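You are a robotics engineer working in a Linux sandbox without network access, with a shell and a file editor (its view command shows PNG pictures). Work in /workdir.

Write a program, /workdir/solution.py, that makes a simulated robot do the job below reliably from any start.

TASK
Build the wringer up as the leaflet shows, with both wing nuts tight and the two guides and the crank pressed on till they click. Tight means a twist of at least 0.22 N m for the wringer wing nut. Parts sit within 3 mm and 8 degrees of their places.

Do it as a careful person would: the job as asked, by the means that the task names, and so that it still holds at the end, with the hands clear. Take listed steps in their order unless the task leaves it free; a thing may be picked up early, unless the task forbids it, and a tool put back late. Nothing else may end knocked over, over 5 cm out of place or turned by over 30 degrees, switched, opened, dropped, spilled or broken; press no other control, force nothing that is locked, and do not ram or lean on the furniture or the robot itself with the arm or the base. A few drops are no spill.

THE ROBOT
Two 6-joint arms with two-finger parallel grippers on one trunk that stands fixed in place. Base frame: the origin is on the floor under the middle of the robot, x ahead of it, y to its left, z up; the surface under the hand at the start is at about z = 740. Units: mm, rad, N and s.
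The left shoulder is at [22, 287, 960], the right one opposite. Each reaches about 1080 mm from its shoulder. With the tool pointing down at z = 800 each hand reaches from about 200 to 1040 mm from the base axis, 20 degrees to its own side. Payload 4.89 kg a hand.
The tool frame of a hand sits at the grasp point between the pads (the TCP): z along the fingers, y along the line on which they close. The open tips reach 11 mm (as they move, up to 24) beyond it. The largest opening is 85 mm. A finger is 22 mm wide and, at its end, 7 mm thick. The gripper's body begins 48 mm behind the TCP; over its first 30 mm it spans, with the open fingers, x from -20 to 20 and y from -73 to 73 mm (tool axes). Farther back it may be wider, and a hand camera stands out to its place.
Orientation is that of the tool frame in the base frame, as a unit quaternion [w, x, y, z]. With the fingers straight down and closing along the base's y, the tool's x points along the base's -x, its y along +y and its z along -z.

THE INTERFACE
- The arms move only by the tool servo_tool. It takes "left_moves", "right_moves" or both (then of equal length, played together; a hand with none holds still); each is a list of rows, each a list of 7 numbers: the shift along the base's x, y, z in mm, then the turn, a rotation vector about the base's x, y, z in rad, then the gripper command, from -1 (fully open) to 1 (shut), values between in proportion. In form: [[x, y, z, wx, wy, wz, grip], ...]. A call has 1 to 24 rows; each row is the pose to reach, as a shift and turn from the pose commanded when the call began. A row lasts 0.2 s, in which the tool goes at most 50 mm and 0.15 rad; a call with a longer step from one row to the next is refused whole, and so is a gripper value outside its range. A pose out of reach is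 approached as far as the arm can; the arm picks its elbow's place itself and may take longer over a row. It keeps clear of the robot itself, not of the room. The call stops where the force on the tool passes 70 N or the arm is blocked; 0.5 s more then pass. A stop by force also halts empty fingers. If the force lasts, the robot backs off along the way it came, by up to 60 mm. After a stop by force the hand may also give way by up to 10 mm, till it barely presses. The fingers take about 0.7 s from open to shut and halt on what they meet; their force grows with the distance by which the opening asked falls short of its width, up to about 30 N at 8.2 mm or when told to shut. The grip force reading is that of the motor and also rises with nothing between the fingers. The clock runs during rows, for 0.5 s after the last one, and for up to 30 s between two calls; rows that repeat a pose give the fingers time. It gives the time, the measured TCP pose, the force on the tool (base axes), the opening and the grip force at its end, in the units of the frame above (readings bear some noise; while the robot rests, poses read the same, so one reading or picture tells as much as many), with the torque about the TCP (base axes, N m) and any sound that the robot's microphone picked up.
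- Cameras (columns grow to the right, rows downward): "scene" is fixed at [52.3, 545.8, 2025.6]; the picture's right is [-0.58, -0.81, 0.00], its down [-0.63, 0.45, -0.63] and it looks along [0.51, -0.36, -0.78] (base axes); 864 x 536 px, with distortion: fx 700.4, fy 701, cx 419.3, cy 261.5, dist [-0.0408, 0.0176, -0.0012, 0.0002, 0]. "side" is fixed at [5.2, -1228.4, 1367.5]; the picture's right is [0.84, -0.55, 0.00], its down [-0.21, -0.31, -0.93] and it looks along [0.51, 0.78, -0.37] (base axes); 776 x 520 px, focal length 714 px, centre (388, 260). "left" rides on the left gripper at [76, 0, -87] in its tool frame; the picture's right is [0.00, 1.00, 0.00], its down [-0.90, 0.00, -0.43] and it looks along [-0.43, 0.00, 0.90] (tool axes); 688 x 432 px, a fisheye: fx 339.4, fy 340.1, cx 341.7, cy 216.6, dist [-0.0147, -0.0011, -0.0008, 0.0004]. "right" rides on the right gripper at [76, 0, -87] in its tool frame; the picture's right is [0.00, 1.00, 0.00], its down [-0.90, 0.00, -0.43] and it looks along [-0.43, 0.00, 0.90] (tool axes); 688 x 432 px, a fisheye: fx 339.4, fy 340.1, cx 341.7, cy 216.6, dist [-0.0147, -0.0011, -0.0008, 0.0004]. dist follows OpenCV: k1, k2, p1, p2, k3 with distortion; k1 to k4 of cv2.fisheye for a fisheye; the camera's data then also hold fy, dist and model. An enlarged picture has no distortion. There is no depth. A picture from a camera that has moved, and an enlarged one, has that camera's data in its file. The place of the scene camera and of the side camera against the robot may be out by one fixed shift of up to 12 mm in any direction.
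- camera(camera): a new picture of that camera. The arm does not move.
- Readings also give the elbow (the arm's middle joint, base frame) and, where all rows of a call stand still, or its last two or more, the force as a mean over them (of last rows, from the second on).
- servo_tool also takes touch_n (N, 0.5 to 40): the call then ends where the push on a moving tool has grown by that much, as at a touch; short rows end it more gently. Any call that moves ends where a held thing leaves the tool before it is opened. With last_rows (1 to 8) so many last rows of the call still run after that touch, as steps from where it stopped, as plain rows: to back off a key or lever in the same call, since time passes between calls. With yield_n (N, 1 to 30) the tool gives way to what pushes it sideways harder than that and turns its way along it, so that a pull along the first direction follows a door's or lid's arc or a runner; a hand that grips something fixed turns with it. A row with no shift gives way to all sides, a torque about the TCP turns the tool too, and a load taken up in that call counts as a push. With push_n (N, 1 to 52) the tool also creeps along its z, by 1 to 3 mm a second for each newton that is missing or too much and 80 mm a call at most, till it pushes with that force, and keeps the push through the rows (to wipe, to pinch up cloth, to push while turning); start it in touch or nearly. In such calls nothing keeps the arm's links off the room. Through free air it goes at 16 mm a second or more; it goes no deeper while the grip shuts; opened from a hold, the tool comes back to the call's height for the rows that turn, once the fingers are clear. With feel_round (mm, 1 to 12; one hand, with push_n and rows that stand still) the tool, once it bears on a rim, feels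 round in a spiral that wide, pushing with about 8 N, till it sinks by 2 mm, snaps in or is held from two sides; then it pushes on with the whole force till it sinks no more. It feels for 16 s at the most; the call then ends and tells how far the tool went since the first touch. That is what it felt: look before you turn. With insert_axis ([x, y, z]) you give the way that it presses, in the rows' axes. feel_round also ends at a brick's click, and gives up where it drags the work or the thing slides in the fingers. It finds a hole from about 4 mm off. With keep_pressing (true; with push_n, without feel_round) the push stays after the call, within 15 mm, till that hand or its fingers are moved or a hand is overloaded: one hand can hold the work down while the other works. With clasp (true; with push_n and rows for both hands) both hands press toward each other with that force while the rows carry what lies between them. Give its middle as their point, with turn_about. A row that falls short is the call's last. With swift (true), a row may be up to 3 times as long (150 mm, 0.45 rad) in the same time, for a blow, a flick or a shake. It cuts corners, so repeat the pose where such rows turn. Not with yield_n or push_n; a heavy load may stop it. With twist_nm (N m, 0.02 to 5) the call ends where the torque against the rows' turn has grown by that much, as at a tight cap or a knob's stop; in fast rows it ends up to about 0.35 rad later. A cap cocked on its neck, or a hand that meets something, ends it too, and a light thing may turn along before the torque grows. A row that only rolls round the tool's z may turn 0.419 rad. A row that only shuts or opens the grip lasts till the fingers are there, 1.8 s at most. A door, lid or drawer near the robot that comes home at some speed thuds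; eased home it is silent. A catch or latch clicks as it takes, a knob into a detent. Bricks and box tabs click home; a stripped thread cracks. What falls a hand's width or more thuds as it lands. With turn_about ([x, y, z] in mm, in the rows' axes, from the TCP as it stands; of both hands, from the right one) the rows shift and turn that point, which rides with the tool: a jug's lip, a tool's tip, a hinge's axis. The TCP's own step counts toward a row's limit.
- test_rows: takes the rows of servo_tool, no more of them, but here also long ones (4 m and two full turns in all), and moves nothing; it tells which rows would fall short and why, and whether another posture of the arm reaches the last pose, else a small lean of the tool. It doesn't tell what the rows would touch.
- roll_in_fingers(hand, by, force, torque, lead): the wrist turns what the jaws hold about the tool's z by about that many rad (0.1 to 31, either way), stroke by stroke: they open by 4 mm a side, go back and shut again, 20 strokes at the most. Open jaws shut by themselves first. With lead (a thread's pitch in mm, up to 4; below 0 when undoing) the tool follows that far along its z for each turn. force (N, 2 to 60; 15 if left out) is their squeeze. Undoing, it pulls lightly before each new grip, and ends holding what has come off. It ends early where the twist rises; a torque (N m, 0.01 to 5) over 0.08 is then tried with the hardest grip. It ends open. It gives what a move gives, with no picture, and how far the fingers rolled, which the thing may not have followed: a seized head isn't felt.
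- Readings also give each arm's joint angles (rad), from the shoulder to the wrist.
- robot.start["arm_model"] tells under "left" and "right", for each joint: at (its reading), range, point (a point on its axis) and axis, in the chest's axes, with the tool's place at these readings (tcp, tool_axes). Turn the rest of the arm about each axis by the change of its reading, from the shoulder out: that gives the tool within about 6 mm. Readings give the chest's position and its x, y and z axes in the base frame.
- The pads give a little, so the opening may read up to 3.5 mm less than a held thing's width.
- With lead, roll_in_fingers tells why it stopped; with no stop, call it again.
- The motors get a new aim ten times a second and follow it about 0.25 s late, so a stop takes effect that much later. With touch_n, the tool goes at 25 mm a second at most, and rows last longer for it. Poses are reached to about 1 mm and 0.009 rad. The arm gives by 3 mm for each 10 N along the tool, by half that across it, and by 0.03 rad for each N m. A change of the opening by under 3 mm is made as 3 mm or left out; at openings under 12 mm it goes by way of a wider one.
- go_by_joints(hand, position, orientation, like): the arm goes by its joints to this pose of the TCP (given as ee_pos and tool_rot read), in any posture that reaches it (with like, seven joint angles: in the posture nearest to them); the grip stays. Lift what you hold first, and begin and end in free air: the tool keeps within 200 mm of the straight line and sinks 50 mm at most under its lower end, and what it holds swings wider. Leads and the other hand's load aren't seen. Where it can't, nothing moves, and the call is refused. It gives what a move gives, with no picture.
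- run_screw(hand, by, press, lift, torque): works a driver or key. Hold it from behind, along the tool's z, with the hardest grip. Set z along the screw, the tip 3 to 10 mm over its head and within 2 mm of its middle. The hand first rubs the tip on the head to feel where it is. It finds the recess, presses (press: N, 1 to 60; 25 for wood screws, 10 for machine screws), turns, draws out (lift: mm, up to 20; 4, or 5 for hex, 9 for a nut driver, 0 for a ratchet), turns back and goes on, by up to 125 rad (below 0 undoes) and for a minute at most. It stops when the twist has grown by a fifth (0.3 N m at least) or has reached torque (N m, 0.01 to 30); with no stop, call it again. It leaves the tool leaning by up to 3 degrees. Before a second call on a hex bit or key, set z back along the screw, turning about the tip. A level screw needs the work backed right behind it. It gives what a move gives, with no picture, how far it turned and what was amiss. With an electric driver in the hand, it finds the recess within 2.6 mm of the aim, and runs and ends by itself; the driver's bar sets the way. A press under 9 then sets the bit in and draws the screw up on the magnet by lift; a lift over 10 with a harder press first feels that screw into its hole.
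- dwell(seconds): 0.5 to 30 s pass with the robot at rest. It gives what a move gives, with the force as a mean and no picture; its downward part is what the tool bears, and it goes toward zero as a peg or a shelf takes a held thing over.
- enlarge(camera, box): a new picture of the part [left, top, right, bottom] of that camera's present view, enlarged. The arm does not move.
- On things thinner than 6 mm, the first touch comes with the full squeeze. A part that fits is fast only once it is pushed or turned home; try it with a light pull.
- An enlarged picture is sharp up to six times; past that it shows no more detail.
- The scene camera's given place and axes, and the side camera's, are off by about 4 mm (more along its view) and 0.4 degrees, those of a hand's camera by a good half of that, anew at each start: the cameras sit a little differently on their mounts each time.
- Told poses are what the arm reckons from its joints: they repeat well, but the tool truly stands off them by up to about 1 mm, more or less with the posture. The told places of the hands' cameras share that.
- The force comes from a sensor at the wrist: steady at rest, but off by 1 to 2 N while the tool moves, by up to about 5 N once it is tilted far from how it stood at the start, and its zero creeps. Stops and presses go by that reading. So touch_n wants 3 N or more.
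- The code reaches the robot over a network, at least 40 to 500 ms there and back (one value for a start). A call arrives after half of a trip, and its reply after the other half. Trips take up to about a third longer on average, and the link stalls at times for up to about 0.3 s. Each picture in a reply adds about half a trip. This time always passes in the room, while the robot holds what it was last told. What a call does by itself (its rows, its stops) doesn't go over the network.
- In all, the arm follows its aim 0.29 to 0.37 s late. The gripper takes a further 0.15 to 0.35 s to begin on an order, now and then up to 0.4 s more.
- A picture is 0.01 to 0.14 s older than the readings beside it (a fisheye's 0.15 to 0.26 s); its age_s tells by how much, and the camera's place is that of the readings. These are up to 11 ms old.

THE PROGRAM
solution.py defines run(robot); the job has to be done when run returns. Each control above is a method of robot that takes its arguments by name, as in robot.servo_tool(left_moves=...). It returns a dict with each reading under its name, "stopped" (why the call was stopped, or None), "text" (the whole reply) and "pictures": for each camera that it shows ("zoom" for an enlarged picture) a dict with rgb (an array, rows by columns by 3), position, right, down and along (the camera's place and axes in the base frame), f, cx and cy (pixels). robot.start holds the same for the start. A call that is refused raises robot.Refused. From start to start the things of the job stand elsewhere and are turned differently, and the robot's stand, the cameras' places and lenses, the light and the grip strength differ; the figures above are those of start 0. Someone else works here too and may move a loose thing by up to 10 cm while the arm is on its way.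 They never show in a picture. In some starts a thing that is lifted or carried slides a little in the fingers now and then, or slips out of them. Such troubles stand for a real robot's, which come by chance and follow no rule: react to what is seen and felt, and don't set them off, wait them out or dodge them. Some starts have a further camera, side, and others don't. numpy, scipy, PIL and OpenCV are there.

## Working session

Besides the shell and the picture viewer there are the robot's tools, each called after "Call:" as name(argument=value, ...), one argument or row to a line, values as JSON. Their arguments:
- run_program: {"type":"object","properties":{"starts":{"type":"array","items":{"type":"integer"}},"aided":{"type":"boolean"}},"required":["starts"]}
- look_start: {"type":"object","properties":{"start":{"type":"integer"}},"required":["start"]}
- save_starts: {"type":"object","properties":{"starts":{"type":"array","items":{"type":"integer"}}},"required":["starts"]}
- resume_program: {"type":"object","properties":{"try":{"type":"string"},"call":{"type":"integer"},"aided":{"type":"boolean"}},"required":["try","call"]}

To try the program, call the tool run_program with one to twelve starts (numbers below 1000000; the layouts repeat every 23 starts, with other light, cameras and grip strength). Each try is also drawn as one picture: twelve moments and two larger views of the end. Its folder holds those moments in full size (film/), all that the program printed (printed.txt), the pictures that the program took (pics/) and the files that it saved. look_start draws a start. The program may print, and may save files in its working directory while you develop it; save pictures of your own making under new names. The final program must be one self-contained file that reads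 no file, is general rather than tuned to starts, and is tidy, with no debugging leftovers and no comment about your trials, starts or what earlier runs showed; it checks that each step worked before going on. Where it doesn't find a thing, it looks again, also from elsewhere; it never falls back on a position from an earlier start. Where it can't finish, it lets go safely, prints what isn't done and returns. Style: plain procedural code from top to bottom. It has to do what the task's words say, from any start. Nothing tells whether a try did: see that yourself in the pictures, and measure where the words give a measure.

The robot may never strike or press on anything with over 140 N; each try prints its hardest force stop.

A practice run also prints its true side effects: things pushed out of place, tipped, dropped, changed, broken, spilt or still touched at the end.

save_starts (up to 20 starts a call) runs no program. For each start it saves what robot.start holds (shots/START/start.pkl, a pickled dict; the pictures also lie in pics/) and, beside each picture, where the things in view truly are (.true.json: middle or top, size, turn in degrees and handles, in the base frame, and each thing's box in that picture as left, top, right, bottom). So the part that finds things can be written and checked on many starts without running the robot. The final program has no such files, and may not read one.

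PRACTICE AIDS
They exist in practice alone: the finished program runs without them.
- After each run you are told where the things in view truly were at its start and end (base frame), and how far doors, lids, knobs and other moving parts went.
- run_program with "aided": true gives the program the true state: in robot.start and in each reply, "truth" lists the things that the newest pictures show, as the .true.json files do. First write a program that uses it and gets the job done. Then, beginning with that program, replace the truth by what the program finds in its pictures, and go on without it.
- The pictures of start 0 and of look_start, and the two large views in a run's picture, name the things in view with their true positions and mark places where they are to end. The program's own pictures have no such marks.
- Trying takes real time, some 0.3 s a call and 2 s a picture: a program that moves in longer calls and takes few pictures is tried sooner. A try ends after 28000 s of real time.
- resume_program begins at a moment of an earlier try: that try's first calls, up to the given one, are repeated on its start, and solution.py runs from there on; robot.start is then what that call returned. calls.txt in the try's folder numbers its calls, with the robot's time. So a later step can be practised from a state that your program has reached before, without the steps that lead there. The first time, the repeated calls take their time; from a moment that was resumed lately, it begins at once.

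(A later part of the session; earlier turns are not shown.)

```bash
cd /workdir/dev; cat src/07_plan.py
```

```text
# ---------------------------------------------------------------- holds, and the way to a good one

def holds(rest, yaw, width, points, depth, tilts, fits=False, cost=0.0, skew=32):
    """Holds on a part that lies as in rest.

    The jaws close along y turned by yaw; the fingers lean by each tilt and reach that deep below
    each point. With fits, the part can be fitted from these holds. Shutting jaws turn a part
    straight that lies askew by up to skew degrees.
    """
    found = []
    for point, tilt, flip in product(points, {s * t for t in tilts for s in SIDES}, (0, 180)):
        lean = np.sin(np.radians(tilt))
        tool = (shift(*point) @ inv(rest) @ turn("z", yaw) @ shift(8.8 * lean, 0, 11 * abs(lean) - depth)
                @ turn("y", -tilt) @ turn("z", flip) @ DOWN @ shift(z=-tip(width)))
        found.append(Record(tool=tool, width=width, fits=fits, skew=skew,
                            cost=cost + norm(np.subtract(point, points[0])) / 50 + (tilt / 60) ** 2))
    return found


LEANS = (0, 7, 15, 22, 30, 38, 45, 53)
WING_SPAN = 33.6


def block_holds(top, depth, peg=0):
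    return (holds(UPRIGHT, 90, 31.4, [(0, y, top) for y in (0, -11, 11)], depth, (0, 5, 10, 15, 20), True)
            + holds(UPRIGHT, 90, 31.4, [(0, y, top) for y in (0, -11, 11)], 24, LEANS, cost=0.2)
            + holds(UPRIGHT, 0, 42.7, [(x, 0, top) for x in (-10, 10)], 26, LEANS, cost=0.5, skew=0)
            + holds(ON_SIDE, 90, 31.4, [(0, 21.3, top - 12)], 24, LEANS[::2], cost=0.5)
            + holds(turn("y", 90), 0, 42.7, [(-15.7, 0, top - 14)], 22, LEANS[::2], cost=0.7, skew=8)
            + holds(turn("y", 90), 90, top + peg, [(-15.7, 0, (top + peg) / 2)], 26, LEANS[::2], cost=1, skew=0))


def bar_holds(width):
    return (holds(UPRIGHT, 0, width, [(x, 0, 12) for x in (0, -20, 20)], 10.5, LEANS, True)
            + holds(UPRIGHT, 0, width, [(x, 0, 12) for x in (-40, 40)], 10.5, LEANS, cost=3))


def rolled_nut_holds(side):
    """Holds on a nut that has rolled onto one wing. Level jaws would only roll it on by its wing tips."""
    return (holds(ON_SIDE @ turn("z", side * 11), 90, WING_SPAN, [(0, 0, 11.7)], 3.2, (38, 45), cost=1.5, skew=0)
            + holds(ON_SIDE @ turn("z", side * 19), 0, 18, [(0, 0, 9)], 6.5, (0, 7), cost=0.3))


ROLLER_HOLDS = holds(ON_SIDE, 90, 40, [(0, 0, z) for z in (0, -15, 15)], 11, (0, 10, 20, 30, 40), True, skew=0)
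HOLDS = {
    "trough": holds(UPRIGHT, 0, 55, [(x, 0, 24) for x in (0, -18, 18)], 19, (0, 7, 14, 21, 30, 45), True),
    "axle block": block_holds(57, 12),
    "cream roller": ROLLER_HOLDS,
    "red roller": ROLLER_HOLDS,
    "pressure block": block_holds(29.4, 11, 11.7),
    "spring": (holds(UPRIGHT, 0, 19, [(0, 0, 31)], 13, (0, 7, 14, 21), True)
               + holds(UPRIGHT, 0, 19, [(0, 0, 31), (0, 0, 36)], 21, LEANS, cost=0.2)
               + holds(ON_SIDE, 90, 19, [(0, 0, 16)], 8, LEANS, cost=0.5)),
    "yoke": bar_holds(30),
    "wing nut": (holds(UPRIGHT, 90, WING_SPAN, [(0, 0, 13)], 9, (0,), True, skew=0)
                 + holds(ON_SIDE, 90, WING_SPAN, [(0, 0, 13)], 6.5, LEANS[3:], skew=0)
                 + holds(ON_SIDE, 90, WING_SPAN, [(0, 0, 13)], 6.5, LEANS[:3], cost=1.5, skew=0)
                 + holds(turn("x", 121), 90, WING_SPAN, [(0, 0, 12)], 4, LEANS, cost=1, skew=0)
                 + holds(turn("x", 180), 90, WING_SPAN, [(0, 0, 13)], 4.5, LEANS[4:], cost=1, skew=0)
                 + holds(ON_SIDE, 0, 18, [(0, 0, 9)], 6.5, LEANS)
                 + rolled_nut_holds(1) + rolled_nut_holds(-1)),
    "feed board": bar_holds(42),
    "guide": (holds(UPRIGHT, 0, 21.8, [(0, 0, 33)], 27, (20, 27, 34), True)
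              + holds(turn("x", 93.5), 90, 21.8, [(0, 0, 13.5)], 8.7, LEANS)
              + holds(turn("x", 93.5), 0, 33, [(0, 0, 16.4)], 8.3, LEANS, cost=0.6, skew=8)),
    "crank": (holds(HANDLE_UP, 0, 23.8, [(0, 0, 15)], 11, (20, 27, 34, 41), True)
              + holds(ON_SIDE, 0, 7.4, [(36, 0, 21.1)], 9, LEANS, cost=0.3)
              + holds(inv(ON_SIDE), 0, 7.4, [(36, 0, 21.1)], 9, LEANS, cost=0.3)
              + holds(ON_SIDE, 90, 24, [(65, 0, 62)], 9, LEANS, cost=1)
              + holds(inv(ON_SIDE), 90, 24, [(65, 0, 62)], 9, LEANS, cost=1)),
}
HOLDS = {kind: [hold for hold in options
                if gaps(placed_balls(hold.tool, hand_balls(round(hold.width) + 4)), [thing(kind, UPRIGHT)]).min() > 0.7]
         for kind, options in HOLDS.items()}

ROUND = [turn("z", a) for a in range(0, 360, 15)]
SYMMETRIES = {kind: [UPRIGHT, turn("z", 180)] for kind in HOLDS} | {
    "cream roller": ROUND, "red roller": ROUND + [T @ DOWN for T in ROUND], "guide": ROUND,
    "spring": ROUND + [T @ shift(z=31.5) @ DOWN for T in ROUND], "crank": [UPRIGHT]}
JAW_PLAY = 10

# Ways to come at a part: how far askew, how much wider than the hold the jaws open, and the cost.
APPROACHES = [(0, JAW_PLAY, 0), (0, 5.5, 3)] + [(s * a, 6 + 0.7 * a, 2.5 + a / 8) for a in (8, 16, 24, 32) for s in SIDES]


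def tightness(room, least):
    return np.inf if room < least else 2 * max(0, 1 - (room - least) / 10) ** 2 + 6 * max(0, 1 - (room - least) / 3) ** 2


def tool_poses(kind, T):
    """The tool's poses on a part at T, by symmetry and hold."""
    return (T @ SYMMETRIES[kind])[:, None] @ [hold.tool for hold in HOLDS[kind]]


def reach_costs(kind, tools):
    """How awkward such poses are, by arm, symmetry and hold."""
    widths, costs = np.array([(hold.width, hold.cost) for hold in HOLDS[kind]]).T
    rise = tools[..., 2, :]
    lowest = rise[..., 3] + tip(widths) * rise[..., 2] - 11 * abs(rise[..., 0]) - (widths / 2 + 12) * abs(rise[..., 1])
    costs = np.where(lowest > world.table_z, costs + 4 * rise[..., 1] ** 2, np.inf)
    return costs + [strain(arm, tools.reshape(-1, 4, 4)).reshape(costs.shape) for arm in world.arms]


def table_cost(arm, tool, opening, things, load=None):
    """How tight it is for the hand to come down to the table in this pose, and to rise with the load."""
    balls = arm_balls(arm, tool, opening)
    if (balls[:, 2] - 1.15 * balls[:, 3]).min() < world.table_z or gaps(balls, things, 2).min() < 1.5:
        return np.inf
    way = way_up(arm, tool, OVER_ALL, load)
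    return tightness(min(room_along(arm, way[:2], opening, things), room_along(arm, way[2:], opening, things, load)), 1.5)


def grasps(item):
    """The tool's poses on a part as it lies, for each approach in turn, and their reach costs."""
    square, tools, costs = tool_poses(item.kind, item.pose), [], []
    pivots = square[..., :3, 3] + 17 * square[..., :3, 2]
    for skew, _, cost in APPROACHES:
        tools.append(turn("z", skew) @ square)
        tools[-1][..., :3, 3] += pivots - apply(turn("z", skew), pivots)
        costs.append(reach_costs(item.kind, tools[-1]) + [cost if abs(skew) <= hold.skew else np.inf for hold in HOLDS[item.kind]])
    return np.concatenate(tools), np.concatenate(costs, axis=1)


def approach(item, index):
    return APPROACHES[index // len(SYMMETRIES[item.kind])]


def mistrust(tool):
    """A cost for a tool pose that has been tried more than once for the present job."""
    return 4 * max(0, sum(norm((tool - T) * (100, 100, 100, 1)) < 30 for T in world.tried) - 1)


def grasp_cost(arm, item, tool, hold, index, things):
    """How tight it is to take the part with one of its grasps."""
    skew, play, _ = approach(item, index)
    load = Record(kind=item.kind, grip=inv(hold.tool))
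    cost = table_cost(arm, tool, hold.width + play, things, load) + mistrust(tool)
    if skew and cost < np.inf:
        turned = placed_balls(tool @ load.grip, SHAPES[item.kind].balls)
        if hold.width + play > 85 or room_along(arm, [tool], hold.width + play, [item]) < 1.5 or gaps(turned, things).min() < 0:
            return np.inf
    return cost


def access(item, things):
    """The cost of the easiest grasp on a part."""
    tools, costs = grasps(item)
    best = np.inf
    for a, s, h in zip(*np.unravel_index(costs.argsort(axis=None), costs.shape)):
        if costs[a, s, h] >= best - 0.5:
            break
        best = min(best, costs[a, s, h] + grasp_cost(world.arms[a], item, tools[s, h], HOLDS[item.kind][h], s, things))
    return best


def standoff(job, T):
    """How far a part at T is out of its seat."""
    return (T[:3, 3] - job.seat[:3, 3]) @ job.out


def clear_of(job):
    """How far out of its seat a part is free of the frame."""
    return job.entry + (35 if job.kind == "spring" else 10)


def seat_cost(arm, job, tool, hold, things):
    """How tight it is to bring a part with this hold to where it is let go."""
    load = Record(kind=job.kind, grip=inv(hold.tool))
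    length = clear_of(job) - standoff(job, tool @ load.grip)
    way = [shift(*job.out * d) @ tool for d in np.linspace(0, length, int(length / 15) + 2)]
    cost = strain(arm, way[-1]) + tightness(room_along(arm, way, hold.width + 6, things), 0.5)
    if cost < np.inf:
        cost += tightness(room_along(arm, way_up(arm, way[-1], OVER_ALL, load), hold.width, things, load), 3)
    return cost


def stages(kind, things):
    """Poses on free spots of the table where a part may be put down, and how cramped they are."""
    (x0, y0), (x1, y1) = world.table
    grid = np.array([(x, y, world.table_z + 5, 0) for x in np.arange(x0 + 70, (x0 + x1) / 2 + 40, 20)
                     for y in np.arange(y0 + 90, y1 - 90, 20)])
    merit = gaps(grid, things, 110) - 0.1 * abs(grid[:, 0] - x0 - 140) - 0.04 * abs(grid[:, 1] - world.frame.pose[1, 3])
    form, found = SHAPES[kind], []
    for _ in range(12):
        spot = grid[merit.argmax()]
        merit[norm(grid - spot, axis=1) < 110] = -np.inf
        for rest, yaws, doubt in RESTS[kind][:1 if "roller" in kind else None]:
            for yaw in yaws[::4 if form.radius > 80 else 2] if doubt < 0.06 else ():
                T = shift(*spot[:2], world.table_z + 2.5) @ turn("z", yaw) @ rest
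                balls = placed_balls(T, form.balls)
                if balls[:, 0].min() > x0 + 15 and (room := gaps(balls, things, 50).min()) > 10:
                    found.append((T, 3 - room / 50 + 100 * doubt + abs(spot[1] - world.frame.pose[1, 3]) / 1000))
    return found


def cheapest_chain(links, tolls, seated, early):
    """The cheapest way from place 0 to a seated one, as (arm, place, hold) for each taking and letting go.

    links holds the costs by arm, place and hold. With early, the first leg may not end at the seat.
    """
    onward = np.where(seated, tolls, np.inf)
    for _ in range(4):
        held = (links + onward[:, None]).min(1, keepdims=True)
        onward = np.where(seated, tolls, tolls + (links + held).min((0, 2)))
    chain, place, totals = [], 0, []
    while not seated[place]:
        sums = links[:, place, None] + links + np.where(seated & (early and not chain), np.inf, onward)[:, None]
        if sums.min() == np.inf:
            return [], np.inf
        a, goal, h = np.unravel_index(sums.argmin(), sums.shape)
        chain, place, totals = chain + [(a, place, h), (a, goal, h)], goal, totals + [sums.min()]
    return chain, totals[0]


def plan(item, job, early=False):
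    """The first of the easiest series of picks that gets the part to its seat, or None.

    Gives the arm, the hold, the tool's pose on the part and the jaws' opening, the pose to bring
    the part to, whether that is at the seat, and the cost of the whole series.
    """
    things, options = besides(item), HOLDS[item.kind]
    places = job.releases + stages(item.kind, things)
    tools, costs = ([entry] for entry in grasps(item))
    tools += [tool_poses(item.kind, T) for T, _ in places]
    costs += [reach_costs(item.kind, poses) for poses in tools[1:]]
    seated = np.array([0 < n <= len(job.releases) for n in range(len(tools))])
    tolls = np.array([np.inf] + [toll for _, toll in places])
    links, checked = np.stack([cost.min(1) for cost in costs], axis=1), set()
    links[:, seated[:, None] & [not hold.fits for hold in options]] = np.inf
    while True:
        chain, total = cheapest_chain(links, tolls, seated, early)
        chain = [(a, n, costs[n][a, :, h].argmin(), h) for a, n, h in chain]
        if checked >= set(chain):
            break
        for a, n, s, h in sorted(set(chain) - checked, key=lambda link: link[1]):
            arm, tool, hold = world.arms[a], tools[n][s, h], options[h]
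            if n == 0:
                extra = grasp_cost(arm, item, tool, hold, s, things)
            elif seated[n]:
                extra = seat_cost(arm, job, tool, hold, built_before(job) if early else things)
            else:
                extra = table_cost(arm, tool, hold.width + JAW_PLAY, things, Record(kind=item.kind, grip=inv(hold.tool)))
            checked.add((a, n, s, h))
            costs[n][a, s, h] += extra
            links[a, n, h] = costs[n][a, :, h].min()
            if extra > 0:
                break
    if not chain:
        return None
    (a, _, s, h), (_, n, t, _) = chain[:2]
    skew, play, _ = approach(item, s)
    if (skew or item.views) and seated[n] and "roller" not in item.kind:
        return plan(item, job, True)
    return Record(arm=world.arms[a], hold=options[h], grasp=inv(item.pose) @ tools[0][s, h],
                  opening=options[h].width + play, goal=tools[n][t, h] @ inv(options[h].tool),
                  last=seated[n], cost=total, chain=chain, tools=[tools[n][s, h] for _, n, s, h in chain])


def built_before(job):
    """The fixed things, and the parts that are in their seats when this job's turn comes."""
    earlier = world.jobs[:[other is job for other in world.jobs].index(True)]
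    return [item for item in world.things if item.kind not in HOLDS] + [thing(other.kind, other.seat) for other in earlier]


def shoved(item, point, stroke):
    """The poses that a part passes when a point of it is pushed over the table."""
    form, poses = SHAPES[item.kind], [item.pose]
    point, step = apply(inv(item.pose), point), stroke / 6
    for _ in range(6):
        centre = apply(poses[-1], form.middle)
        lever = (apply(poses[-1], point) - centre) * (1, 1, 0)
        spin = np.cross(lever, step) / (form.radius ** 2 / 3 + lever @ lever)
        poses.append(shift(*centre + step - np.cross(spin, lever)) @ motion([0, 0, 0, *spin]) @ shift(*-centre) @ poses[-1])
    return poses


@lru_cache(maxsize=None)
def pushers(opening):
    """Tool poses with a finger's tip closely over the origin, and the whole hand over its level."""
    found = []
    for heading, tilt, roll in product(range(0, 360, 20), (3, 6, 9, 13, 18, 25, 35, 45, 55), range(0, 360, 30)):
        T = turn("z", heading) @ turn("y", tilt) @ turn("z", roll) @ DOWN @ shift(0, opening / 2, -tip(opening))
        balls = placed_balls(T, hand_balls(opening))
        height = 2 - (balls[:, 2] - balls[:, 3]).min()
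        if height - 9 * abs(T[2, 0]) < 9:
            found.append(shift(z=height) @ T)
    return np.array(found)


def shoving_pose(item, point, stroke, things, limit):
    """How a finger best pushes a point of the part by the stroke: cost, arm, opening and first pose."""
    options, floor = [], max(world.table_z, apply(item.pose, SHAPES[item.kind].corners)[:, 2].min())
    for arm, opening in product(world.arms, (0, 85)):
        poses = shift(*point[:2], floor) @ pushers(opening)
        costs = np.maximum(strain(arm, poses), strain(arm, shift(*stroke) @ poses)) + 4 + 4 * poses[:, 2, 2] + opening / 85
        options += [(cost, arm, opening, T) for cost, T in zip(costs, poses)]
    best = (limit, None, None, None)
    for cost, arm, opening, T in sorted(options, key=lambda option: option[0]):
        if cost >= best[0] - 0.5:
            break
        if gaps(arm_balls(arm, T, opening), things, 1).min() > 0:
            while (gap := gaps(placed_balls(T, hand_balls(opening)), [item]).min()) < 3:
                T, cost = shift(*unit(stroke) * (gap - 4)) @ T, cost + (4 - gap) / 8
            cost += mistrust(T)
            for tool in (shift(*stroke * share) @ T for share in (0, 1, 0.5)):
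                cost += table_cost(arm, tool, opening, things) / 2 if max(cost, strain(arm, tool)) < best[0] else np.inf
            best = min(best, (cost, arm, opening, T), key=lambda option: option[0])
    return best


def plan_shove(item):
    """The push with a finger after which the part is easiest to take, or None."""
    things, form, options = besides(item), SHAPES[item.kind], []
    rim = apply(item.pose, form.points) - middle(item)
    room = min(2, gaps(placed_balls(item.pose, form.balls), things).min() - 1)
    for angle, share, length in product(range(0, 360, 30), (0, -0.7, 0.7) if form.radius > 50 else (0,), (25, 50, 80)):
        ahead, aside = turn("z", angle)[:3, :2].T
        line = np.interp(share, (-1, 1), ((rim @ aside).min(), (rim @ aside).max()))
        point = middle(item) + (rim[abs(rim @ aside - line) < 5] @ ahead).min() * ahead + line * aside
        poses = shoved(item, point, length * ahead)
        swept = np.vstack([placed_balls(T, form.balls) for T in poses])
        if over_table(swept).all() and gaps(swept, things).min() > room:
            options.append((access(thing(item.kind, poses[-1]), things) + length / 80, point, (length + 4) * ahead, poses[-1]))
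    best = Record(cost=np.inf)
    for cost, point, stroke, result in sorted(options, key=lambda option: option[0]):
        if cost < best.cost:
            extra, arm, opening, start = shoving_pose(item, point, stroke, things, best.cost - cost)
            if arm:
                best = Record(cost=cost + extra, arm=arm, opening=opening, grasp=inv(item.pose) @ start, stroke=stroke, result=result)
    return best if best.cost < np.inf else None


def list_jobs():
    """The leaflet's steps: each part's seat, the way out of it, how far out it begins to engage,
    and the poses in which the hand may let go of it."""
    def job(kind, seat, entry, releases=((UPRIGHT, 0),), out=(0, 0, 1)):
        seat = world.frame.pose @ seat
        return Record(kind=kind, seat=seat, entry=entry, part=None, arm=None, done=False,
                      out=world.frame.pose[:3, :3] @ out,
                      releases=[(seat @ T, cost) for T, cost in releases])

    along = turn("z", 90)
    fork_top, red_z, yoke_top = SLOT_FLOOR + 57, AXLE_Z + 40, POST_TOP + 12
    return [
        job("trough", shift(z=BASE_TOP) @ along, 6),
        *[job("axle block", shift(0, s * UPRIGHT_Y, SLOT_FLOOR) @ along, POST_TOP - SLOT_FLOOR,
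              [(shift(z=z), z / 12) for z in (0, 6, 12, 20, 30)]) for s in SIDES],
        job("cream roller", shift(z=AXLE_Z) @ ON_SIDE, fork_top + 20 - AXLE_Z),
        job("red roller", shift(z=red_z) @ ON_SIDE, fork_top + 20 - red_z),
        *[job("pressure block", shift(0, s * UPRIGHT_Y, red_z + 6) @ along, POST_TOP - red_z - 6) for s in SIDES],
        *[job("spring", shift(0, s * UPRIGHT_Y, red_z + 35.4), 11.7, [(shift(z=z), z / 12) for z in (0, 4)])
          for s in SIDES],
        job("yoke", shift(z=POST_TOP) @ along, STUD_TOP - POST_TOP),
        *[job("wing nut", shift(-s * STUD_X, s * UPRIGHT_Y, yoke_top), STUD_TOP - yoke_top,
              [(shift(z=8) @ turn("y", -lean) @ turn("z", a), lean / 3) for a in range(0, 180, 30) for lean in (0, 1.5, 3, 4.5)])
          for s in SIDES],
        job("feed board", shift(PIN_X, 0, PIN_FOOT) @ along, PIN_TOP - PIN_FOOT,
            [(shift(z=21) @ turn("x", -a), a / 5) for a in (12, 14, 16, 18)]),
        *[job("guide", shift(PIN_X, s * PIN_Y, PIN_FOOT + 12), PIN_TOP - PIN_FOOT - 12, [(shift(z=1), 0)])
          for s in SIDES],
        job("crank", shift(0, 14 - AXLE_END, AXLE_Z) @ ON_SIDE @ turn("z", -90), 14, out=(0, -1, 0))]
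```

```bash
cd /workdir/dev; cat src/08_handle.py src/09_fit.py src/10_run.py
```

```text
# ---------------------------------------------------------------- picking up and putting down

def edge_field(pic):
    """The direction of the edges at each pixel near the fingers, whichever side of them is the lighter."""
    per_mm = pic.f / 115
    smooth = cv2.GaussianBlur(pic.lab, (0, 0), 0.2 * per_mm)
    gx, gy = (cv2.Sobel(smooth, -1, *order) * per_mm / 8 for order in ((1, 0), (0, 1)))
    energy = (gx * gx + gy * gy).sum(2) + 1e-6
    scale = np.sqrt(energy * (cv2.GaussianBlur(energy, (0, 0), 1.5 * per_mm) + 4))
    field = np.dstack([(gx * gx - gy * gy).sum(2) / scale, 2 * (gx * gy).sum(2) / scale]).astype(np.float32)
    return field - cv2.GaussianBlur(field, (0, 0), 1.5 * per_mm)


def looks(pic, field, marks):
    """How the picture looks at these points, which are given in the camera's axes."""
    return unit(cv2.remap(field, project(pic, marks).astype(np.float32), None, cv2.INTER_LINEAR).ravel())


def take_over(arm, item, step):
    """Makes a part that the jaws have just shut on the arm's load, and notes how it looks in them."""
    forget(item)
    level = turn("z", np.degrees(np.arctan2(-arm.tool[0, 1], arm.tool[1, 1])))
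    source = item.pose @ step.grasp @ inv(step.hold.tool)
    between_wings = (step.hold.width - arm.opening) * (item.kind == "wing nut")
    held = thing(item.kind, arm.tool @ inv(step.hold.tool) @ shift(z=between_wings / 2))
    held.pose = shift(*across(middle(thing(item.kind, source)) - middle(held), arm.tool[:3, 1])) @ held.pose
    pic = snap(arm, held)
    reaches = (6, 4, 3, 2, 1, 0.6, 0.4)[0 if apart(item.kind, source, item.pose) > 1 else 2:]
    held.pose, _ = refine([pic], held, world.things, (3, 1, 0.02, 0.01, 0.0003, 0.02), reaches, level)
    points = apply(held.pose, SHAPES[item.kind].points)
    points = apply(inv(pic.eye), points[in_view(pic, points, [held] + hand_things(pic.tool, pic.opening))])
    marks = points[:, None] + [(x, y, 0) for x, y in product(np.linspace(-1, 1, 7), repeat=2)]
    arm.load = Record(kind=item.kind, grip=inv(arm.tool) @ held.pose, width=step.hold.width, shut=arm.opening,
                      marks=marks, look=looks(pic, edge_field(pic), marks), source=shift(z=2.5) @ source)


def measure_load(arm):
    """Measures how far the load has slid in the fingers since it was last looked at."""
    load, pic = arm.load, snap(arm, carried(arm))
    field, up = edge_field(pic), pic.eye[2, :3]
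    score, sunk = max((load.look @ looks(pic, field, load.marks - d * up) - 0.1 * (d != 0), d) for d in np.arange(-5, 14, 0.25))
    if score < 0.1:
        raise Setback(f"the {load.kind} does not lie in the fingers as it should")
    load.grip, load.marks = shift(*-sunk * arm.tool[2, :3]) @ load.grip, load.marks - sunk * up
    load.look = unit(load.look + looks(pic, field, load.marks))
    return score


def has_room(arm, tool, opening, item=None):
    """Whether the hand can still come down to that pose."""
    others = [other for other in world.things if other is not item]
    return (np.hypot(*posture(arm, tool)[1:3]) < STRETCH + 1.5
            and room_along(arm, way_up(arm, tool, 105), opening, others, arm.load) > 0.5)


def come_down(item, step):
    """Brings the empty hand to its pose at the part, and measures the part on the way."""
    arm, planned = step.arm, item.pose
    world.tried.append(planned @ step.grasp)
    travel(arm, raised(arm, planned @ step.grasp, 105), step.opening)
    look_around(arm)
    if not any(other is item for other in world.things):
        raise Setback(f"the {item.kind} is not where it was")
    for short in (4, 0):
        measure(arm, item)
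        if apart(item.kind, planned, item.pose) > 7 or norm(planned[2, :3] - item.pose[2, :3]) > 0.2:
            raise Setback(f"the {item.kind} lies otherwise than planned for")
        goal = shift(z=short) @ item.pose @ step.grasp
        if short and not has_room(arm, item.pose @ step.grasp, step.opening, item):
            raise Setback(f"there is no room to get at the {item.kind}")
        follow(arm, way_up(arm, goal, 105)[::-1] if short else [goal], touch_n=5)
        if norm(between(arm.tool, goal)[:3]) > 3:
            raise Setback(f"the fingers met something on the way to the {item.kind}")


def shove(item, step):
    """Pushes a part over the table to where it can be taken."""
    come_down(item, step)
    follow(step.arm, [shift(*step.stroke) @ step.arm.aim], 0.1, touch_n=6)
    forget(item)
    follow(step.arm, [shift(*unit(step.stroke) * -8) @ step.arm.aim], 0.2)


def shut_on(item, step):
    """Shuts the jaws, and tells whether they got the part.

    Between the wings of a nut they may end on its hub. For the wing tips of a lying nut,
    the fingers first feel for the table, and try the grip before they shut hard.
    """
    arm, width, give = step.arm, step.hold.width, 9.5 if item.kind == "wing nut" else 5
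    if width == WING_SPAN and abs(item.pose[2, 1]) > 0.8:
        follow(arm, [shift(z=-7) @ arm.aim], 0.03, touch_n=3)
        dip = (tip(arm.opening) - tip(width)) * arm.tool[2, 2] - (arm.opening - width) / 2 * abs(arm.tool[2, 1])
        follow(arm, [shift(z=dip + 0.2) @ arm.tool])
        set_jaws(arm, width - 3)
        if arm.opening < width - 1.5:
            return False
    set_jaws(arm, 0)
    return -give < arm.opening - width < 2.5


def pick(item, step):
    arm = step.arm
    come_down(item, step)
    if not shut_on(item, step):
        set_jaws(arm, step.opening)
        raise Setback(f"the fingers did not get the {item.kind}")
    take_over(arm, item, step)
    if stopped := rise(arm, 60, 0.4)["stopped"]:
        raise Setback(stopped)


def let_go(arm, play=JAW_PLAY):
    """Opens the jaws a little. Gives the thing that they held."""
    item = carried(arm)
    set_jaws(arm, arm.load.width + play)
    world.things.append(item)
    arm.load = None
    return item


def set_down(arm, goal):
    """Lowers the load till it touches the table, lets go, and sees how it came to lie."""
    for push in (3, 5):
        if carried(arm).pose[2, 3] > goal[2, 3] + 1:
            follow(arm, [shift(z=-6) @ goal @ inv(arm.load.grip)], 0.05, touch_n=push)
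    item = let_go(arm)
    item.pose = shift(z=-2.5) @ goal
    rise(arm, 105)
    measure(arm, item)


def put(arm, goal):
    travel(arm, raised(arm, goal @ inv(arm.load.grip), 20, arm.load))
    measure_load(arm)
    look_around(arm)
    if not has_room(arm, goal @ inv(arm.load.grip), arm.load.width + JAW_PLAY):
        raise Setback(f"there is no room to put the {arm.load.kind} down")
    set_down(arm, goal)


def put_back(arm):
    """Sets a load down where it came from."""
    travel(arm, raised(arm, arm.load.source @ inv(arm.load.grip), 40, arm.load))
    set_down(arm, arm.load.source)


# ---------------------------------------------------------------- fitting

PITCH, TIGHT = 1, 0.35
TOPS = {"feed board": 12, "guide": 32.8, "crank": 26}
CRANK_SAG = 9


def sight_frame(arm):
    """By how much the frame, as the hand's camera sees it from here, stands off its noted pose."""
    others = besides(world.frame) + ([carried(arm)] if arm.load else [])
    T, _ = refine([snap(arm)], thing("frame", arm.frame), others, (0.7, 0.7, 0.02, 0.0002, 0.0002, 0.001), (2, 1.5, 1, 0.6, 0.4))
    return shift(z=world.table_z - T[2, 3]) @ T @ inv(world.frame.pose)


def backed(job, T, distance):
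    """T moved along the way out of the seat to that distance from it."""
    return shift(*job.out * (distance - standoff(job, T))) @ T


def aims(job, goal):
    """The goal, and then goals a little to each side of it."""
    u = unit(across(np.array([1.0, 0, 0]), job.out))
    return [goal] + [shift(*radius * (np.cos(angle) * u + np.sin(angle) * np.cross(job.out, u))) @ goal
                     for radius in (0.9, 1.8) for angle in np.arange(0, 6.2, 0.95 / radius)]


def bring(arm, poses, pace=1.0, **options):
    """Moves the load through these poses."""
    return follow(arm, [T @ inv(arm.load.grip) for T in poses], pace, **options)


def wiggle(arm, job, aim):
    """Wiggles a long part under a light push, so that both of its ends find their way in."""
    low = inv(world.frame.pose) @ backed(job, aim, standoff(job, carried(arm).pose) - 3.5)
    waves = np.sin(np.linspace(0, 2 * np.pi, 45)[1:, None] * (5, 2, 0, 0, 0, 3)) * (1.3, 2.8, 0, 0, 0, 0.018)
    bring(arm, [world.frame.pose @ nudged(low, wave) for wave in waves], bearing=True)


def slide_in(arm, job, goal):
    """Slides the load to the goal. On a rim it tries a little to each side; where it rubs, it gives way."""
    enough = standoff(job, goal) + (1.3 if job.kind == "trough" else 2)
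    pushes = (10, 12, 14) if job.kind == "crank" else (6, 8, 11, 14, 14)
    for aim in aims(job, goal):
        bring(arm, [backed(job, aim, job.entry + 3)], 0.5)
        free = arm.force
        for push in pushes:
            bring(arm, [shift(*job.out * (2 - pushes[0])) @ aim], touch_n=push)
            if standoff(job, carried(arm).pose) > enough and SHAPES[job.kind].radius > 80 and push < 14:
                wiggle(arm, job, aim)
                bring(arm, [shift(*job.out * -4) @ aim], touch_n=push)
            if standoff(job, carried(arm).pose) > enough:
                measure_load(arm)
            distance = standoff(job, carried(arm).pose)
            if distance <= enough:
                return True
            if distance > job.entry - 3:
                break
            aim = shift(*across(arm.force - free, job.out) / 5) @ aim
    return False


def start_thread(arm, job, goal):
    """Sets the nut on its stud and turns it under a light push, till it stays on against a pull."""
    for aim in aims(job, goal):
        bring(arm, [backed(job, aim, job.entry + 3)] * 3)
        free = arm.force
        bring(arm, [backed(job, aim, job.entry - 7)], 0.03, touch_n=4)
        height = standoff(job, carried(arm).pose)
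        for start in (0, 60):
            bring(arm, [backed(job, aim, height - 2) @ turn("z", -start - a) for a in range(0, 61, 6)], bearing=True)
            height = standoff(job, carried(arm).pose)
        bring(arm, [backed(job, aim, height + 3) @ turn("z", -120)] * 3, bearing=True)
        if (free - arm.force) @ job.out > 3:
            bring(arm, [backed(job, aim, height) @ turn("z", -120)], bearing=True)
            return True
    return False


def in_seat(arm, job):
    """Whether the hand's camera sees the job's part in its seat, from here or from elsewhere."""
    item, others = thing(job.kind, job.seat), besides(job.part)
    for view in [arm.tool] + frame_views(arm)[1:4]:
        if view is not arm.tool:
            travel(arm, view, 85)
        pic = snap(arm, item)
        _, agree = refine([pic], item, others, (1, 1, 2, 0.01, 0.01, 0.01), (3, 2, 1, 0.6))
        share, match = colour_match(pic, item, others)
        if share > 0.1 and agree + match > {"wing nut": 0.55, "cream roller": 1.15}.get(job.kind, 0.85):
            return True
    return False


def note_seated(arm, job, T):
    job.arm, job.part, job.left_at = arm, thing(job.kind, job.seat), T
    job.part.fitted = True
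    world.things.append(job.part)


def check_seated(job):
    if not in_seat(job.arm, job):
        forget(job.part)
        job.part = None
        raise Setback(f"the {job.kind} did not stay in its place")


def fit(arm, job, goal):
    """Brings the load before its seat, looks at both, puts it in and lets go."""
    travel(arm, backed(job, goal, clear_of(job)) @ inv(arm.load.grip))
    measure_load(arm)
    if (start_thread if job.kind == "wing nut" else slide_in)(arm, job, sight_frame(arm) @ goal):
        item = let_go(arm, 6)
        forget(item)
        note_seated(arm, job, item.pose)
    follow(arm, [shift(*job.out * max(clear_of(job), 40)) @ arm.aim], 0.4)
    if arm.load:
        raise Setback(f"the {job.kind} does not go in")
    check_seated(job)


def tighten(job):
    """Runs a nut down its stud. Tells whether it is tight on the yoke."""
    arm = job.arm
    hold = min((hold for hold in HOLDS[job.kind] if hold.fits), key=lambda hold: remoteness(job.left_at @ hold.tool, arm.tool))
    travel(arm, shift(z=30) @ job.left_at @ hold.tool, hold.width + JAW_PLAY)
    follow(arm, [job.left_at @ hold.tool], touch_n=5)
    for _ in range(6):
        reply = note(world.robot.roll_in_fingers(hand=arm.name, by=31, lead=PITCH, torque=TIGHT))
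        arm.aim, arm.jaws = arm.tool, 1 - arm.opening / 42.5
        if "torque asked for" in reply["text"]:
            break
    job.left_at = backed(job, job.left_at, max(0, standoff(job, arm.tool @ inv(hold.tool))))
    tight = "torque asked for" in reply["text"] and standoff(job, job.left_at) < 3.5
    rise(arm, OVER_ALL)
    if tight:
        world.things.append(thing("wings", job.seat))
    return tight


def pressing_pose(job):
    """The roomiest pose in which a corner of the shut fingers stands over the part's top."""
    def cost(T):
        way = [shift(*job.out * -d) @ T for d in (12, 5)] + way_up(job.arm, T, OVER_ALL)
        return (strain(job.arm, T) + 1.5 * T[:3, 2] @ job.out + mistrust(T)
                + tightness(room_along(job.arm, way, 0, besides(job.part)), 2)
                + tightness(3 * room_along(job.arm, way[1:], 0, [job.part]), 2))

    poses = [job.seat @ shift(z=TOPS[job.kind] + 15) @ turn("z", heading) @ turn("y", -tilt) @ shift(7.5, 0, -5)
             @ turn("z", flip) @ DOWN @ shift(z=-tip(0))
             for heading, tilt, flip in product(range(0, 360, 30), (15, 22, 30, 38, 45), (0, 180))]
    least, T = min(((cost(T), T) for T in poses if strain(job.arm, T) < np.inf), key=lambda entry: entry[0], default=(np.inf, None))
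    if least == np.inf:
        job.arm = next(arm for arm in world.arms if arm is not job.arm)
        raise Setback(f"there is no room to press the {job.kind} home")
    return T


def press(job):
    """Presses on the part with shut fingers. Tells whether the board lies down, or another part has clicked.

    A crank that is let go sags on its axle, so the fingers meet it low and rub it up straight.
    """
    arm, start = job.arm, pressing_pose(job)
    sag, force = CRANK_SAG * (job.kind == "crank"), 8 if job.kind == "feed board" else 55
    world.tried.append(start)
    rise(arm, 150)
    travel(arm, shift(*job.out * 1.5 * sag) @ shift(z=-sag) @ start, 0)
    free = arm.force
    follow(arm, [shift(*job.out * -15) @ shift(z=-sag) @ start], 0.04, touch_n=4)
    for _ in range(sag // 3):
        follow(arm, [shift(*job.out * -2.7) @ shift(z=3.2) @ arm.aim], 0.03, bearing=True)
    for _ in range(25):
        if not world.clicked and (arm.force - free) @ job.out < force and between(arm.tool, start)[:3] @ job.out < 15:
            follow(arm, [shift(*job.out * -1.5) @ arm.aim], bearing=True)
    proud = 10 - between(arm.tool, start)[:3] @ job.out
    follow(arm, [shift(*job.out * 1.5 * sag) @ start], 0.2)
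    rise(arm, OVER_ALL)
    return abs(proud + 1) < 2.5 if job.kind == "feed board" else world.clicked


def secure(job):
    """Tightens a seated part or presses it home, if it needs that."""
    if job.kind == "wing nut":
        job.done = tighten(job)
    else:
        job.done = job.kind not in TOPS or world.clicked or press(job)
    if not job.done:
        check_seated(job)
        raise Setback(f"the {job.kind} is not home yet")


# ---------------------------------------------------------------- the job

def begin(robot):
    world.robot, world.surveyed, world.clicked = robot, False, False
    world.things, world.jobs, world.tried, world.spare_moves = [], [], [], 30
    world.table_z, world.table = 740, np.array([[500, -1400], [1150, 1400]])
    world.arms = [Record(name=name, side=side, jaws=-1.0, load=None, parked=False, table_tint=None, camera_error=np.eye(4),
                         base=np.add(robot.start["chest position"], robot.start["arm_model"][name]["point"][0]))
                  for name, side in (("left", 1), ("right", -1))]
    note(robot.start)
    for arm in world.arms:
        shot = robot.start["pictures"][arm.name]
        arm.aim = arm.tool
        arm.mount = inv(arm.tool) @ camera_pose(shot)
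        arm.lens = Record(f=shot["f"], centre=np.array([shot["cx"], shot["cy"]]), size=np.array(shot["rgb"].shape[1::-1]))


def last_job(item):
    return [job for job in world.jobs if job.kind == item.kind][-1]


def advance(item, job, early=False):
    """Brings a part one step nearer to its seat, if there is a way. With early, it stays on the table."""
    cost = access(item, besides(item))
    step = plan(item, job, early) if cost < np.inf else None
    push = plan_shove(item) if cost > 9 or not step else None
    if push and (not step or push.cost + 4 < cost):
        shove(item, push)
    elif step:
        pick(item, step)
        if step.last:
            fit(step.arm, job, step.goal)
        else:
            put(step.arm, step.goal)
    return bool(push or step)


def free_hemmed_in():
    """Moves a loose part that would be much harder to take when its turn comes. Tells whether there was one."""
    for item in loose() if world.spare_moves else ():
        if not item.judged:
            later = access(item, built_before(last_job(item)))
            if later == np.inf or later > 3 and later > access(item, besides(item)) + 2:
                world.spare_moves -= 1
                if advance(item, last_job(item), True):
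                    return True
            item.judged = True
    return False


def clear_around(item):
    """Moves the nearest loose part away from a thing. Tells whether there was one."""
    near = [(gaps(placed_balls(other.pose, SHAPES[other.kind].balls), [item], 150).min(), other)
            for other in loose() if other is not item and "roller" not in other.kind]
    return any(gap < 150 and advance(other, last_job(other), True) for gap, other in sorted(near, key=lambda entry: entry[0]))


def take_stock(job):
    """Puts back what a hand still holds, and looks for what is missing. A part may have fallen into its seat."""
    for arm in world.arms:
        if arm.load:
            put_back(arm)
    arm = min(world.arms, key=lambda arm: norm(arm.tool[:3, 3] - job.seat[:3, 3]))
    if lacks(job.kind) and not job.part and norm(world.last_seen[:2] - job.seat[:2, 3]) < 80 and in_seat(arm, job):
        note_seated(arm, job, job.releases[0][0])
    if missing() not in ([], world.unfound):
        search()
    if job.arm and not job.part and lacks(job.kind):
        print(f"the {job.kind} was felt to go in and is seen nowhere else")
        note_seated(job.arm, job, job.left_at)
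    for least_score in (0.6, 0.45):
        if not job.part and not loose(job.kind):
            search(least_score)


def do(job):
    """Works at a job till it is done, there is no way on, or it has gone wrong too often."""
    world.tried, world.clicked = [], False
    for _ in range(30):
        try:
            take_stock(job)
            if job.part:
                secure(job)
            elif not free_hemmed_in():
                parts = sorted(loose(job.kind), key=lambda item: access(item, besides(item)))
                if not any(advance(item, job) for item in parts) and not any(map(clear_around, parts)):
                    print(f"no {job.kind} can be got at")
                    return False
        except (Setback, world.robot.Refused) as setback:
            print(setback)
        if job.done:
            break
    return job.done


def leave():
    """Lets go of what is held, and takes both hands clear."""
    for arm in world.arms:
        try:
            if arm.load:
                put_back(arm)
        except Setback as setback:
            print(setback)
        park(arm)


def run(robot):
    begin(robot)
    if survey():
        world.jobs = list_jobs()
        for job in world.jobs:
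            if not do(job):
                print("not done:", ", ".join(job.kind for job in world.jobs if not job.done))
                break
    else:
        print("not done: anything, since the wringer's frame was not found")
    leave()
```

```bash
cd /workdir/dev; cat p8.py; echo ------; cat tl.py; echo -----; cat dry.py; cat ed.py; cat tries.py
```

```text
from p1 import *
def show(p): return f'{p.cost:.1f}'+''.join(('LR'[c[0]] if k%2==0 else '>')+f'{np.degrees(np.arccos(min(1,-T[2,2]))):.0f}' for k,(c,T) in enumerate(zip(p.chain,p.tools)))
def room(t,p): return room_along(p.arm,way_up(p.arm,t.pose@p.grasp,OVER_ALL),p.opening,besides(t))
def get(t,job,early,o):
    for k in range(3):
        c=access(t,besides(t));s=plan_shove(t) if c>9 else None
        if not s or s.cost+4>c:
            p=plan(t,job,early)
            if p and (early or approach(t,p.chain[0][2])[2] or room(t,p)<6): o.append(f"{'*'*early}{job.kind[:4]}:{show(p)}/k{approach(t,p.chain[0][2])[0]}/r{room(t,p):.0f}")
            if p: return p
        if not s: break
        o.append(f'{job.kind[:4]}:SHOVE{s.stroke[:2].round()}{s.cost:.1f}{s.arm.name[0]}{np.degrees(np.arccos(-(t.pose@s.grasp)[2,2])):.0f}o{s.opening}/r{room(t,s):.0f}');t.pose=s.result
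    o.append(job.kind[:4]+':NONE')
for i in map(int,sys.argv[1:]):
    setup(i);o=[];t0=time.time();world.jobs=list_jobs()
    for t in loose():
        job=[j for j in world.jobs if j.kind==t.kind][-1];later=access(t,built_before(job))
        if later==np.inf or later>2.5 and later>access(t,besides(t))+2:
            p=get(t,job,True,o)
            if p: t.pose=shift(z=-2.5)@p.goal
    for job in world.jobs:
        t=min(loose(job.kind),key=lambda t:access(t,besides(t)))
        get(t,job,False,o)
        t.pose=job.seat;t.fitted=True
        if job.kind=='wing nut': world.things.append(thing('wings',job.seat))
    print(i,int(world.frame.pose[1,3]),f'{time.time()-t0:.0f}s',*o,flush=True)
------
import sys,json,glob,os
sys.path.insert(0,'/workdir')
from mont import mont
exec(''.join(open(f).read() for f in sorted(glob.glob('/workdir/dev/src/*.py'))))
np.set_printoptions(precision=2,suppress=True,linewidth=200)
KIND={'drip trough':'trough','forked axle block':'axle block','cream driven roller':'cream roller','red top roller':'red roller','pale pressure block':'pressure block','steel coil spring':'spring','green top yoke':'yoke','beech feed board':'feed board','wringer wing nut':'wing nut','black cloth guide':'guide','wringer crank':'crank'}
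def true_pose(t):
    k=KIND[t['name']];T=shift(*t['centre'])@turn('z',t['yaw'])
    if k=='wing nut': T=T@turn('x',90)
    if k=='guide': T=T@turn('y',94)
    if k=='crank': T=T@turn('x',86)
    if 'roller' in k: T=shift(*t['centre'])@turn('x',90)
    return k,T@shift(*-SHAPES[k].middle)
def raw(p):
    d=json.load(open(p+'.json'))
    for k in ('position','right','down','along'): d[k]=np.array(d[k])
    d['rgb']=cv2.imread(p+'.png')[:,:,::-1].copy(); return d
def fake_arm(name): return Record(name=name,table_tint=None,camera_error=np.eye(4))
def loadpic(p,arm):
    d=raw(p);q=d[arm.name+'_tool_rot'];arm.tool=pose(Rotation.from_quat(q[1:]+q[:1]).as_matrix(),d[arm.name+'_ee_pos']);arm.opening=d[arm.name+'_opening']
    pic=picture(arm,d);pic.rgb=d['rgb'];return pic
def overlay(pic,items,others=[],text=''):
    im=pic.rgb[:,:,::-1].copy()
    for it in items:
        P,uv,n,c=outline(pic,it.kind,inv(pic.eye)@it.pose,others+(hand_things(pic.tool,pic.opening) if it.kind!='pad' else []))
        if len(P)<3: continue
        o,w=find_edges(pic,uv,n,c,np.full(len(P),4.))
        for a,b in zip(uv,w): cv2.circle(im,(int(a[0]*8),int(a[1]*8)),10,(255,255,0) if b>.2 else (0,0,255),-1,cv2.LINE_AA,3)
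    cv2.putText(im,text,(5,30),0,1,(255,255,255),2);return im
def classes(pic):
    cols=np.array([(150,200,200),(0,160,0),(0,128,255),(40,60,140),(0,0,0),(0,255,255),(255,150,0),(0,0,255),(255,255,255),(255,0,255)],np.uint8)
    return cols[np.argmax([likeness(pic.tint,c)*(.9 if c in(STEEL,CREAM) else 1) for c in range(9)]+[np.full(pic.tint.shape[:2],.3)],0)]
def layout(i):
    seen={}
    for f in glob.glob(f'/workdir/shots/{i}/pics/*.true.json'):
        d=json.load(open(f)); d=d if isinstance(d,list) else d.get('things',d)
        for t in d: seen[(t['name'],tuple(t['centre']))]=t
    return list(seen.values())
import pickle
def rundir(run): return glob.glob(f'/workdir/runs/{run:03d}_*')[0] if isinstance(run,int) else f'/workdir/runs/{run[0]:03d}_start{run[1]}'
def rec(run,n):
    """a recorded picture of a run: pic, arm; sets world.things"""
    d=rundir(run)
    st=sorted(glob.glob(d+'/state*.pkl'))
    if st: vars(world).update(pickle.load(open(st[0],'rb')))
    else: world.table_z=740;world.table=np.array([[500,-1400],[1150,1400]])
    shot,arm,world.things=pickle.load(open(f'{d}/r{n:04d}.pkl','rb'))
    shot['rgb']=cv2.imread(f'{d}/r{n:04d}.png')[:,:,::-1].copy()
    if world.things: world.frame=world.things[0]
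    pic=picture(arm,shot);pic.rgb=shot['rgb'];return pic,arm
def recs(run): return [int(f[-8:-4]) for f in sorted(glob.glob(rundir(run)+'/r[0-9]*.pkl'))]
def mm(v): return np.round(v*np.array([1,1,1,57.3,57.3,57.3]),2)
-----
# kinematic dry run with mocked vision: dry.py LAYOUT [fault rate]
import sys
exec(open('tl.py').read());exec(open('p1.py').read().split("if __name__")[0].replace('from tl import *',''))
rng=np.random.default_rng(int(sys.argv[3]) if len(sys.argv)>3 else 0);P=float(sys.argv[2]) if len(sys.argv)>2 else 0
fault=lambda:rng.random()<P
M=Record(width=0,gone=[],n=0,pressing=0)
class Fake:
    class Refused(Exception): pass
    start=pickle.load(open('/workdir/shots/0/start.pkl','rb'))
    def reply(s,text='',stopped=None):
        r=dict(text=text,stopped=stopped);M.n+=1
        for a in world.arms:
            q=Rotation.from_matrix(a.tool[:3,:3]).as_quat();r|={a.name+'_ee_pos':a.tool[:3,3],a.name+'_tool_rot':np.roll(q,1),a.name+'_opening':a.opening,a.name+'_ft_force':[0,0,0],a.name+'_ft_torque':[0,0,0]}
        return r
    def servo_tool(s,left_moves=None,right_moves=None,**k):
        arm=world.arms[left_moves is None];rows=np.array(left_moves or right_moves);d=np.diff(np.vstack([np.zeros(7),rows]),axis=0)
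        assert len(rows)<=24 and norm(d[:,:3],axis=1).max()<50,rows
        arm.tool=nudged(arm.tool,rows[-1,:6]);arm.opening=max(42.5*(1-rows[-1,6]),M.width if arm.opening>2 else 0)
        if rows[-1,6]<1 and len(rows)==1 and not rows[0,:3].any(): M.width=0;arm.opening=42.5*(1-rows[-1,6])
        if np.hypot(*posture(arm,arm.tool)[1:3])>817: print('  OVERREACH',posture(arm,arm.tool))
        if arm.load and rng.random()<P/10: arm.opening=M.width=0;M.gone.append(thing(arm.load.kind,shift(z=-2.5)@arm.load.source))
        f=sys._getframe(3).f_code.co_name
        return s.reply('heard: snap' if f=='press' and len(rows)==1 and not fault() else '')
    def roll_in_fingers(s,**k): return s.reply('fingers rolled: 36.0\nstopped: torque asked for','the twist at the wrist rose to the torque asked for')|{'fingers rolled':36}
def snap(*a): return None
def look_around(*a): world.things+=M.gone;M.gone=[]
def measure(arm,it):
    if fault(): forget(it);M.gone.append(thing(it.kind,it.pose));raise Setback('gone')
def measure_load(arm):
    if fault(): raise Setback('bad load')
def sight_frame(arm): return UPRIGHT
def take_over(arm,item,step): forget(item);arm.load=Record(kind=item.kind,grip=inv(step.hold.tool),width=step.hold.width,source=shift(z=2.5)@item.pose@step.grasp@inv(step.hold.tool))
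_pick,_shove,_thread=pick,shove,start_thread
def pick(it,s):
    print('pick',it.kind,round(s.cost,1),s.last);global come_down;c=come_down
    def come_down(*a): c(*a);M.width=s.hold.width
    try: _pick(it,s)
    finally: come_down=c
def shove(it,s): print('shove',it.kind);_shove(it,s);M.gone.append(thing(it.kind,s.result))
def start_thread(arm,job,goal): bring(arm,[backed(job,goal,2)]);return True
def survey(): setup(int(sys.argv[1]));world.surveyed=True;[setattr(a,'frame',world.frame.pose) for a in world.arms];world.unfound=[];return True
def in_seat(arm,job): return bool(job.part) and not fault()
_press=press
def press(job): return _press(job) or job.kind=="feed board"
if 'run' in globals(): run(Fake())
else:
    begin(Fake());survey();world.jobs=list_jobs()
    for job in world.jobs: assert do(job)
print(M.n,'calls')
def ed(p,*pairs):
    p=p if '/' in p else __import__('glob').glob(f'/workdir/dev/src/{p}*')[0];s=open(p).read()
    for a,b in zip(pairs[::2],pairs[1::2]):
        if isinstance(a,tuple):
            i=s.index(a[0]);j=s.index(a[1],i+1) if a[1] else len(s);s=s[:i]+b+s[j:]
        else:
            assert a in s,a; s=s.replace(a,b)
    open(p,'w').write(s)
import sys,glob,re
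for f in sorted(sum([glob.glob(f'/workdir/runs/{int(r):03d}_start*/log.txt') for r in sys.argv[1:]],[])):
    out=[];n=None;job=None
    for l in open(f):
        if m:=re.search(r'===== (\d+)',l): job=m[1]
        if '] frame' in l: n=0
        if n is not None and 'touch_n' in l: n+=1
        if n is not None and ('let go' in l or 'PRINT' in l): out.append(f'{job}:{n}'+('!' if 'PRINT' in l else ''));n=None
    print(f.split('/')[3],*out)
```

```bash
cd /workdir/dev; cat p1.py | head -40; sed -i 's/setup(i);o=\[\]/setup(i);world.tried=[];o=[]/' p8.py; sed -i 's/width=step.hold.width,source/width=step.hold.width,shut=arm.opening,source/' dry.py; (timeout 250 python3 p8.py 0 3 4 11 > /tmp/p8a.txt 2>&1 &) ; timeout 250 python3 p8.py 15 16 2 5 > /tmp/p8b.txt 2>&1; sleep 5; cat /tmp/p8a.txt /tmp/p8b.txt
```

```text
from tl import *
import time,pickle
world.table_z=740;world.surveyed=True
world.arms=[Record(name=h,side=s,base=np.array([60,420*s,960.]),load=None) for h,s in(('left',1),('right',-1))]
def setup(i):
    its=[thing(*true_pose(t)) for t in layout(i)]
    for t in its:
        if 'roller' not in t.kind: t.pose[2,3]+=740-apply(t.pose,SHAPES[t.kind].corners)[:,2].min()
    fy=[t for t in its if t.kind=='red roller'][0].pose[1,3]-330
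    world.frame=thing('frame',shift(850,fy,740));world.table=np.array([[575,fy-650],[1190,fy+710]])
    world.things=[world.frame,thing('rack',shift(695,fy+330,740)),thing('leaflet',shift(1075,fy+400,740))]+its
if __name__=='__main__':
  for i in map(int,sys.argv[1:]):
    setup(i);o=[];t0=time.time()
    for job in list_jobs():
        c=[t for t in world.things if t.kind==job.kind and not t.fitted]
        P=[(plan(t,job,[u for u in world.things if u is not t]),t) for t in c]
        p,t=min(P,key=lambda a:a[0].cost if a[0] else 1e9)
        o.append(job.kind[:4]+':'+('NONE' if not p else f'{p.cost:.1f}'+''.join(('LR'[c[0]] if k%2==0 else '>')+f'{np.degrees(np.arccos(min(1,-T[2,2]))):.0f}' for k,(c,T) in enumerate(zip(p.chain,p.tools)))))
        t.pose=job.seat;t.fitted=True
    print(i,int(world.frame.pose[1,3]),round(time.time()-t0),*o,flush=True)
0 -100 26s guid:SHOVE[ -0. -54.]8.4r55o0/r6 *guid:8.7R53>7L38>55L20>20/k0/r16
3 -150 20s pres:2.3R10>10/k0/r5 wing:16.8R53>53R22>68R0>0/k24/r5
4 50 23s *wing:12.7R38>38R30>60R0>5/k0/r5 cran:13.9R30>29L26>61R20>54/k8/r14
11 50 22s *wing:15.4R53>53R38>52R0>5/k0/r3
15 -150 52s wing:SHOVE[ -0. -29.]4.9r3o85/r5 *wing:8.8R7>7R30>60R0>0/k0/r6
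16 -150 49s *feed:16.5R53>53R0>18/k0/r9 wing:SHOVE[ -0. -84.]4.7r25o0/r4 *wing:8.3R0>0R22>68R0>0/k0/r21
2 0 34s feed:SHOVE[ 0. 84.]8.7l35o0/r6 *feed:12.5L38>38L0>18/k-8/r10
5 -100 23s *guid:11.1R45>49L20>20/k32/r6
```

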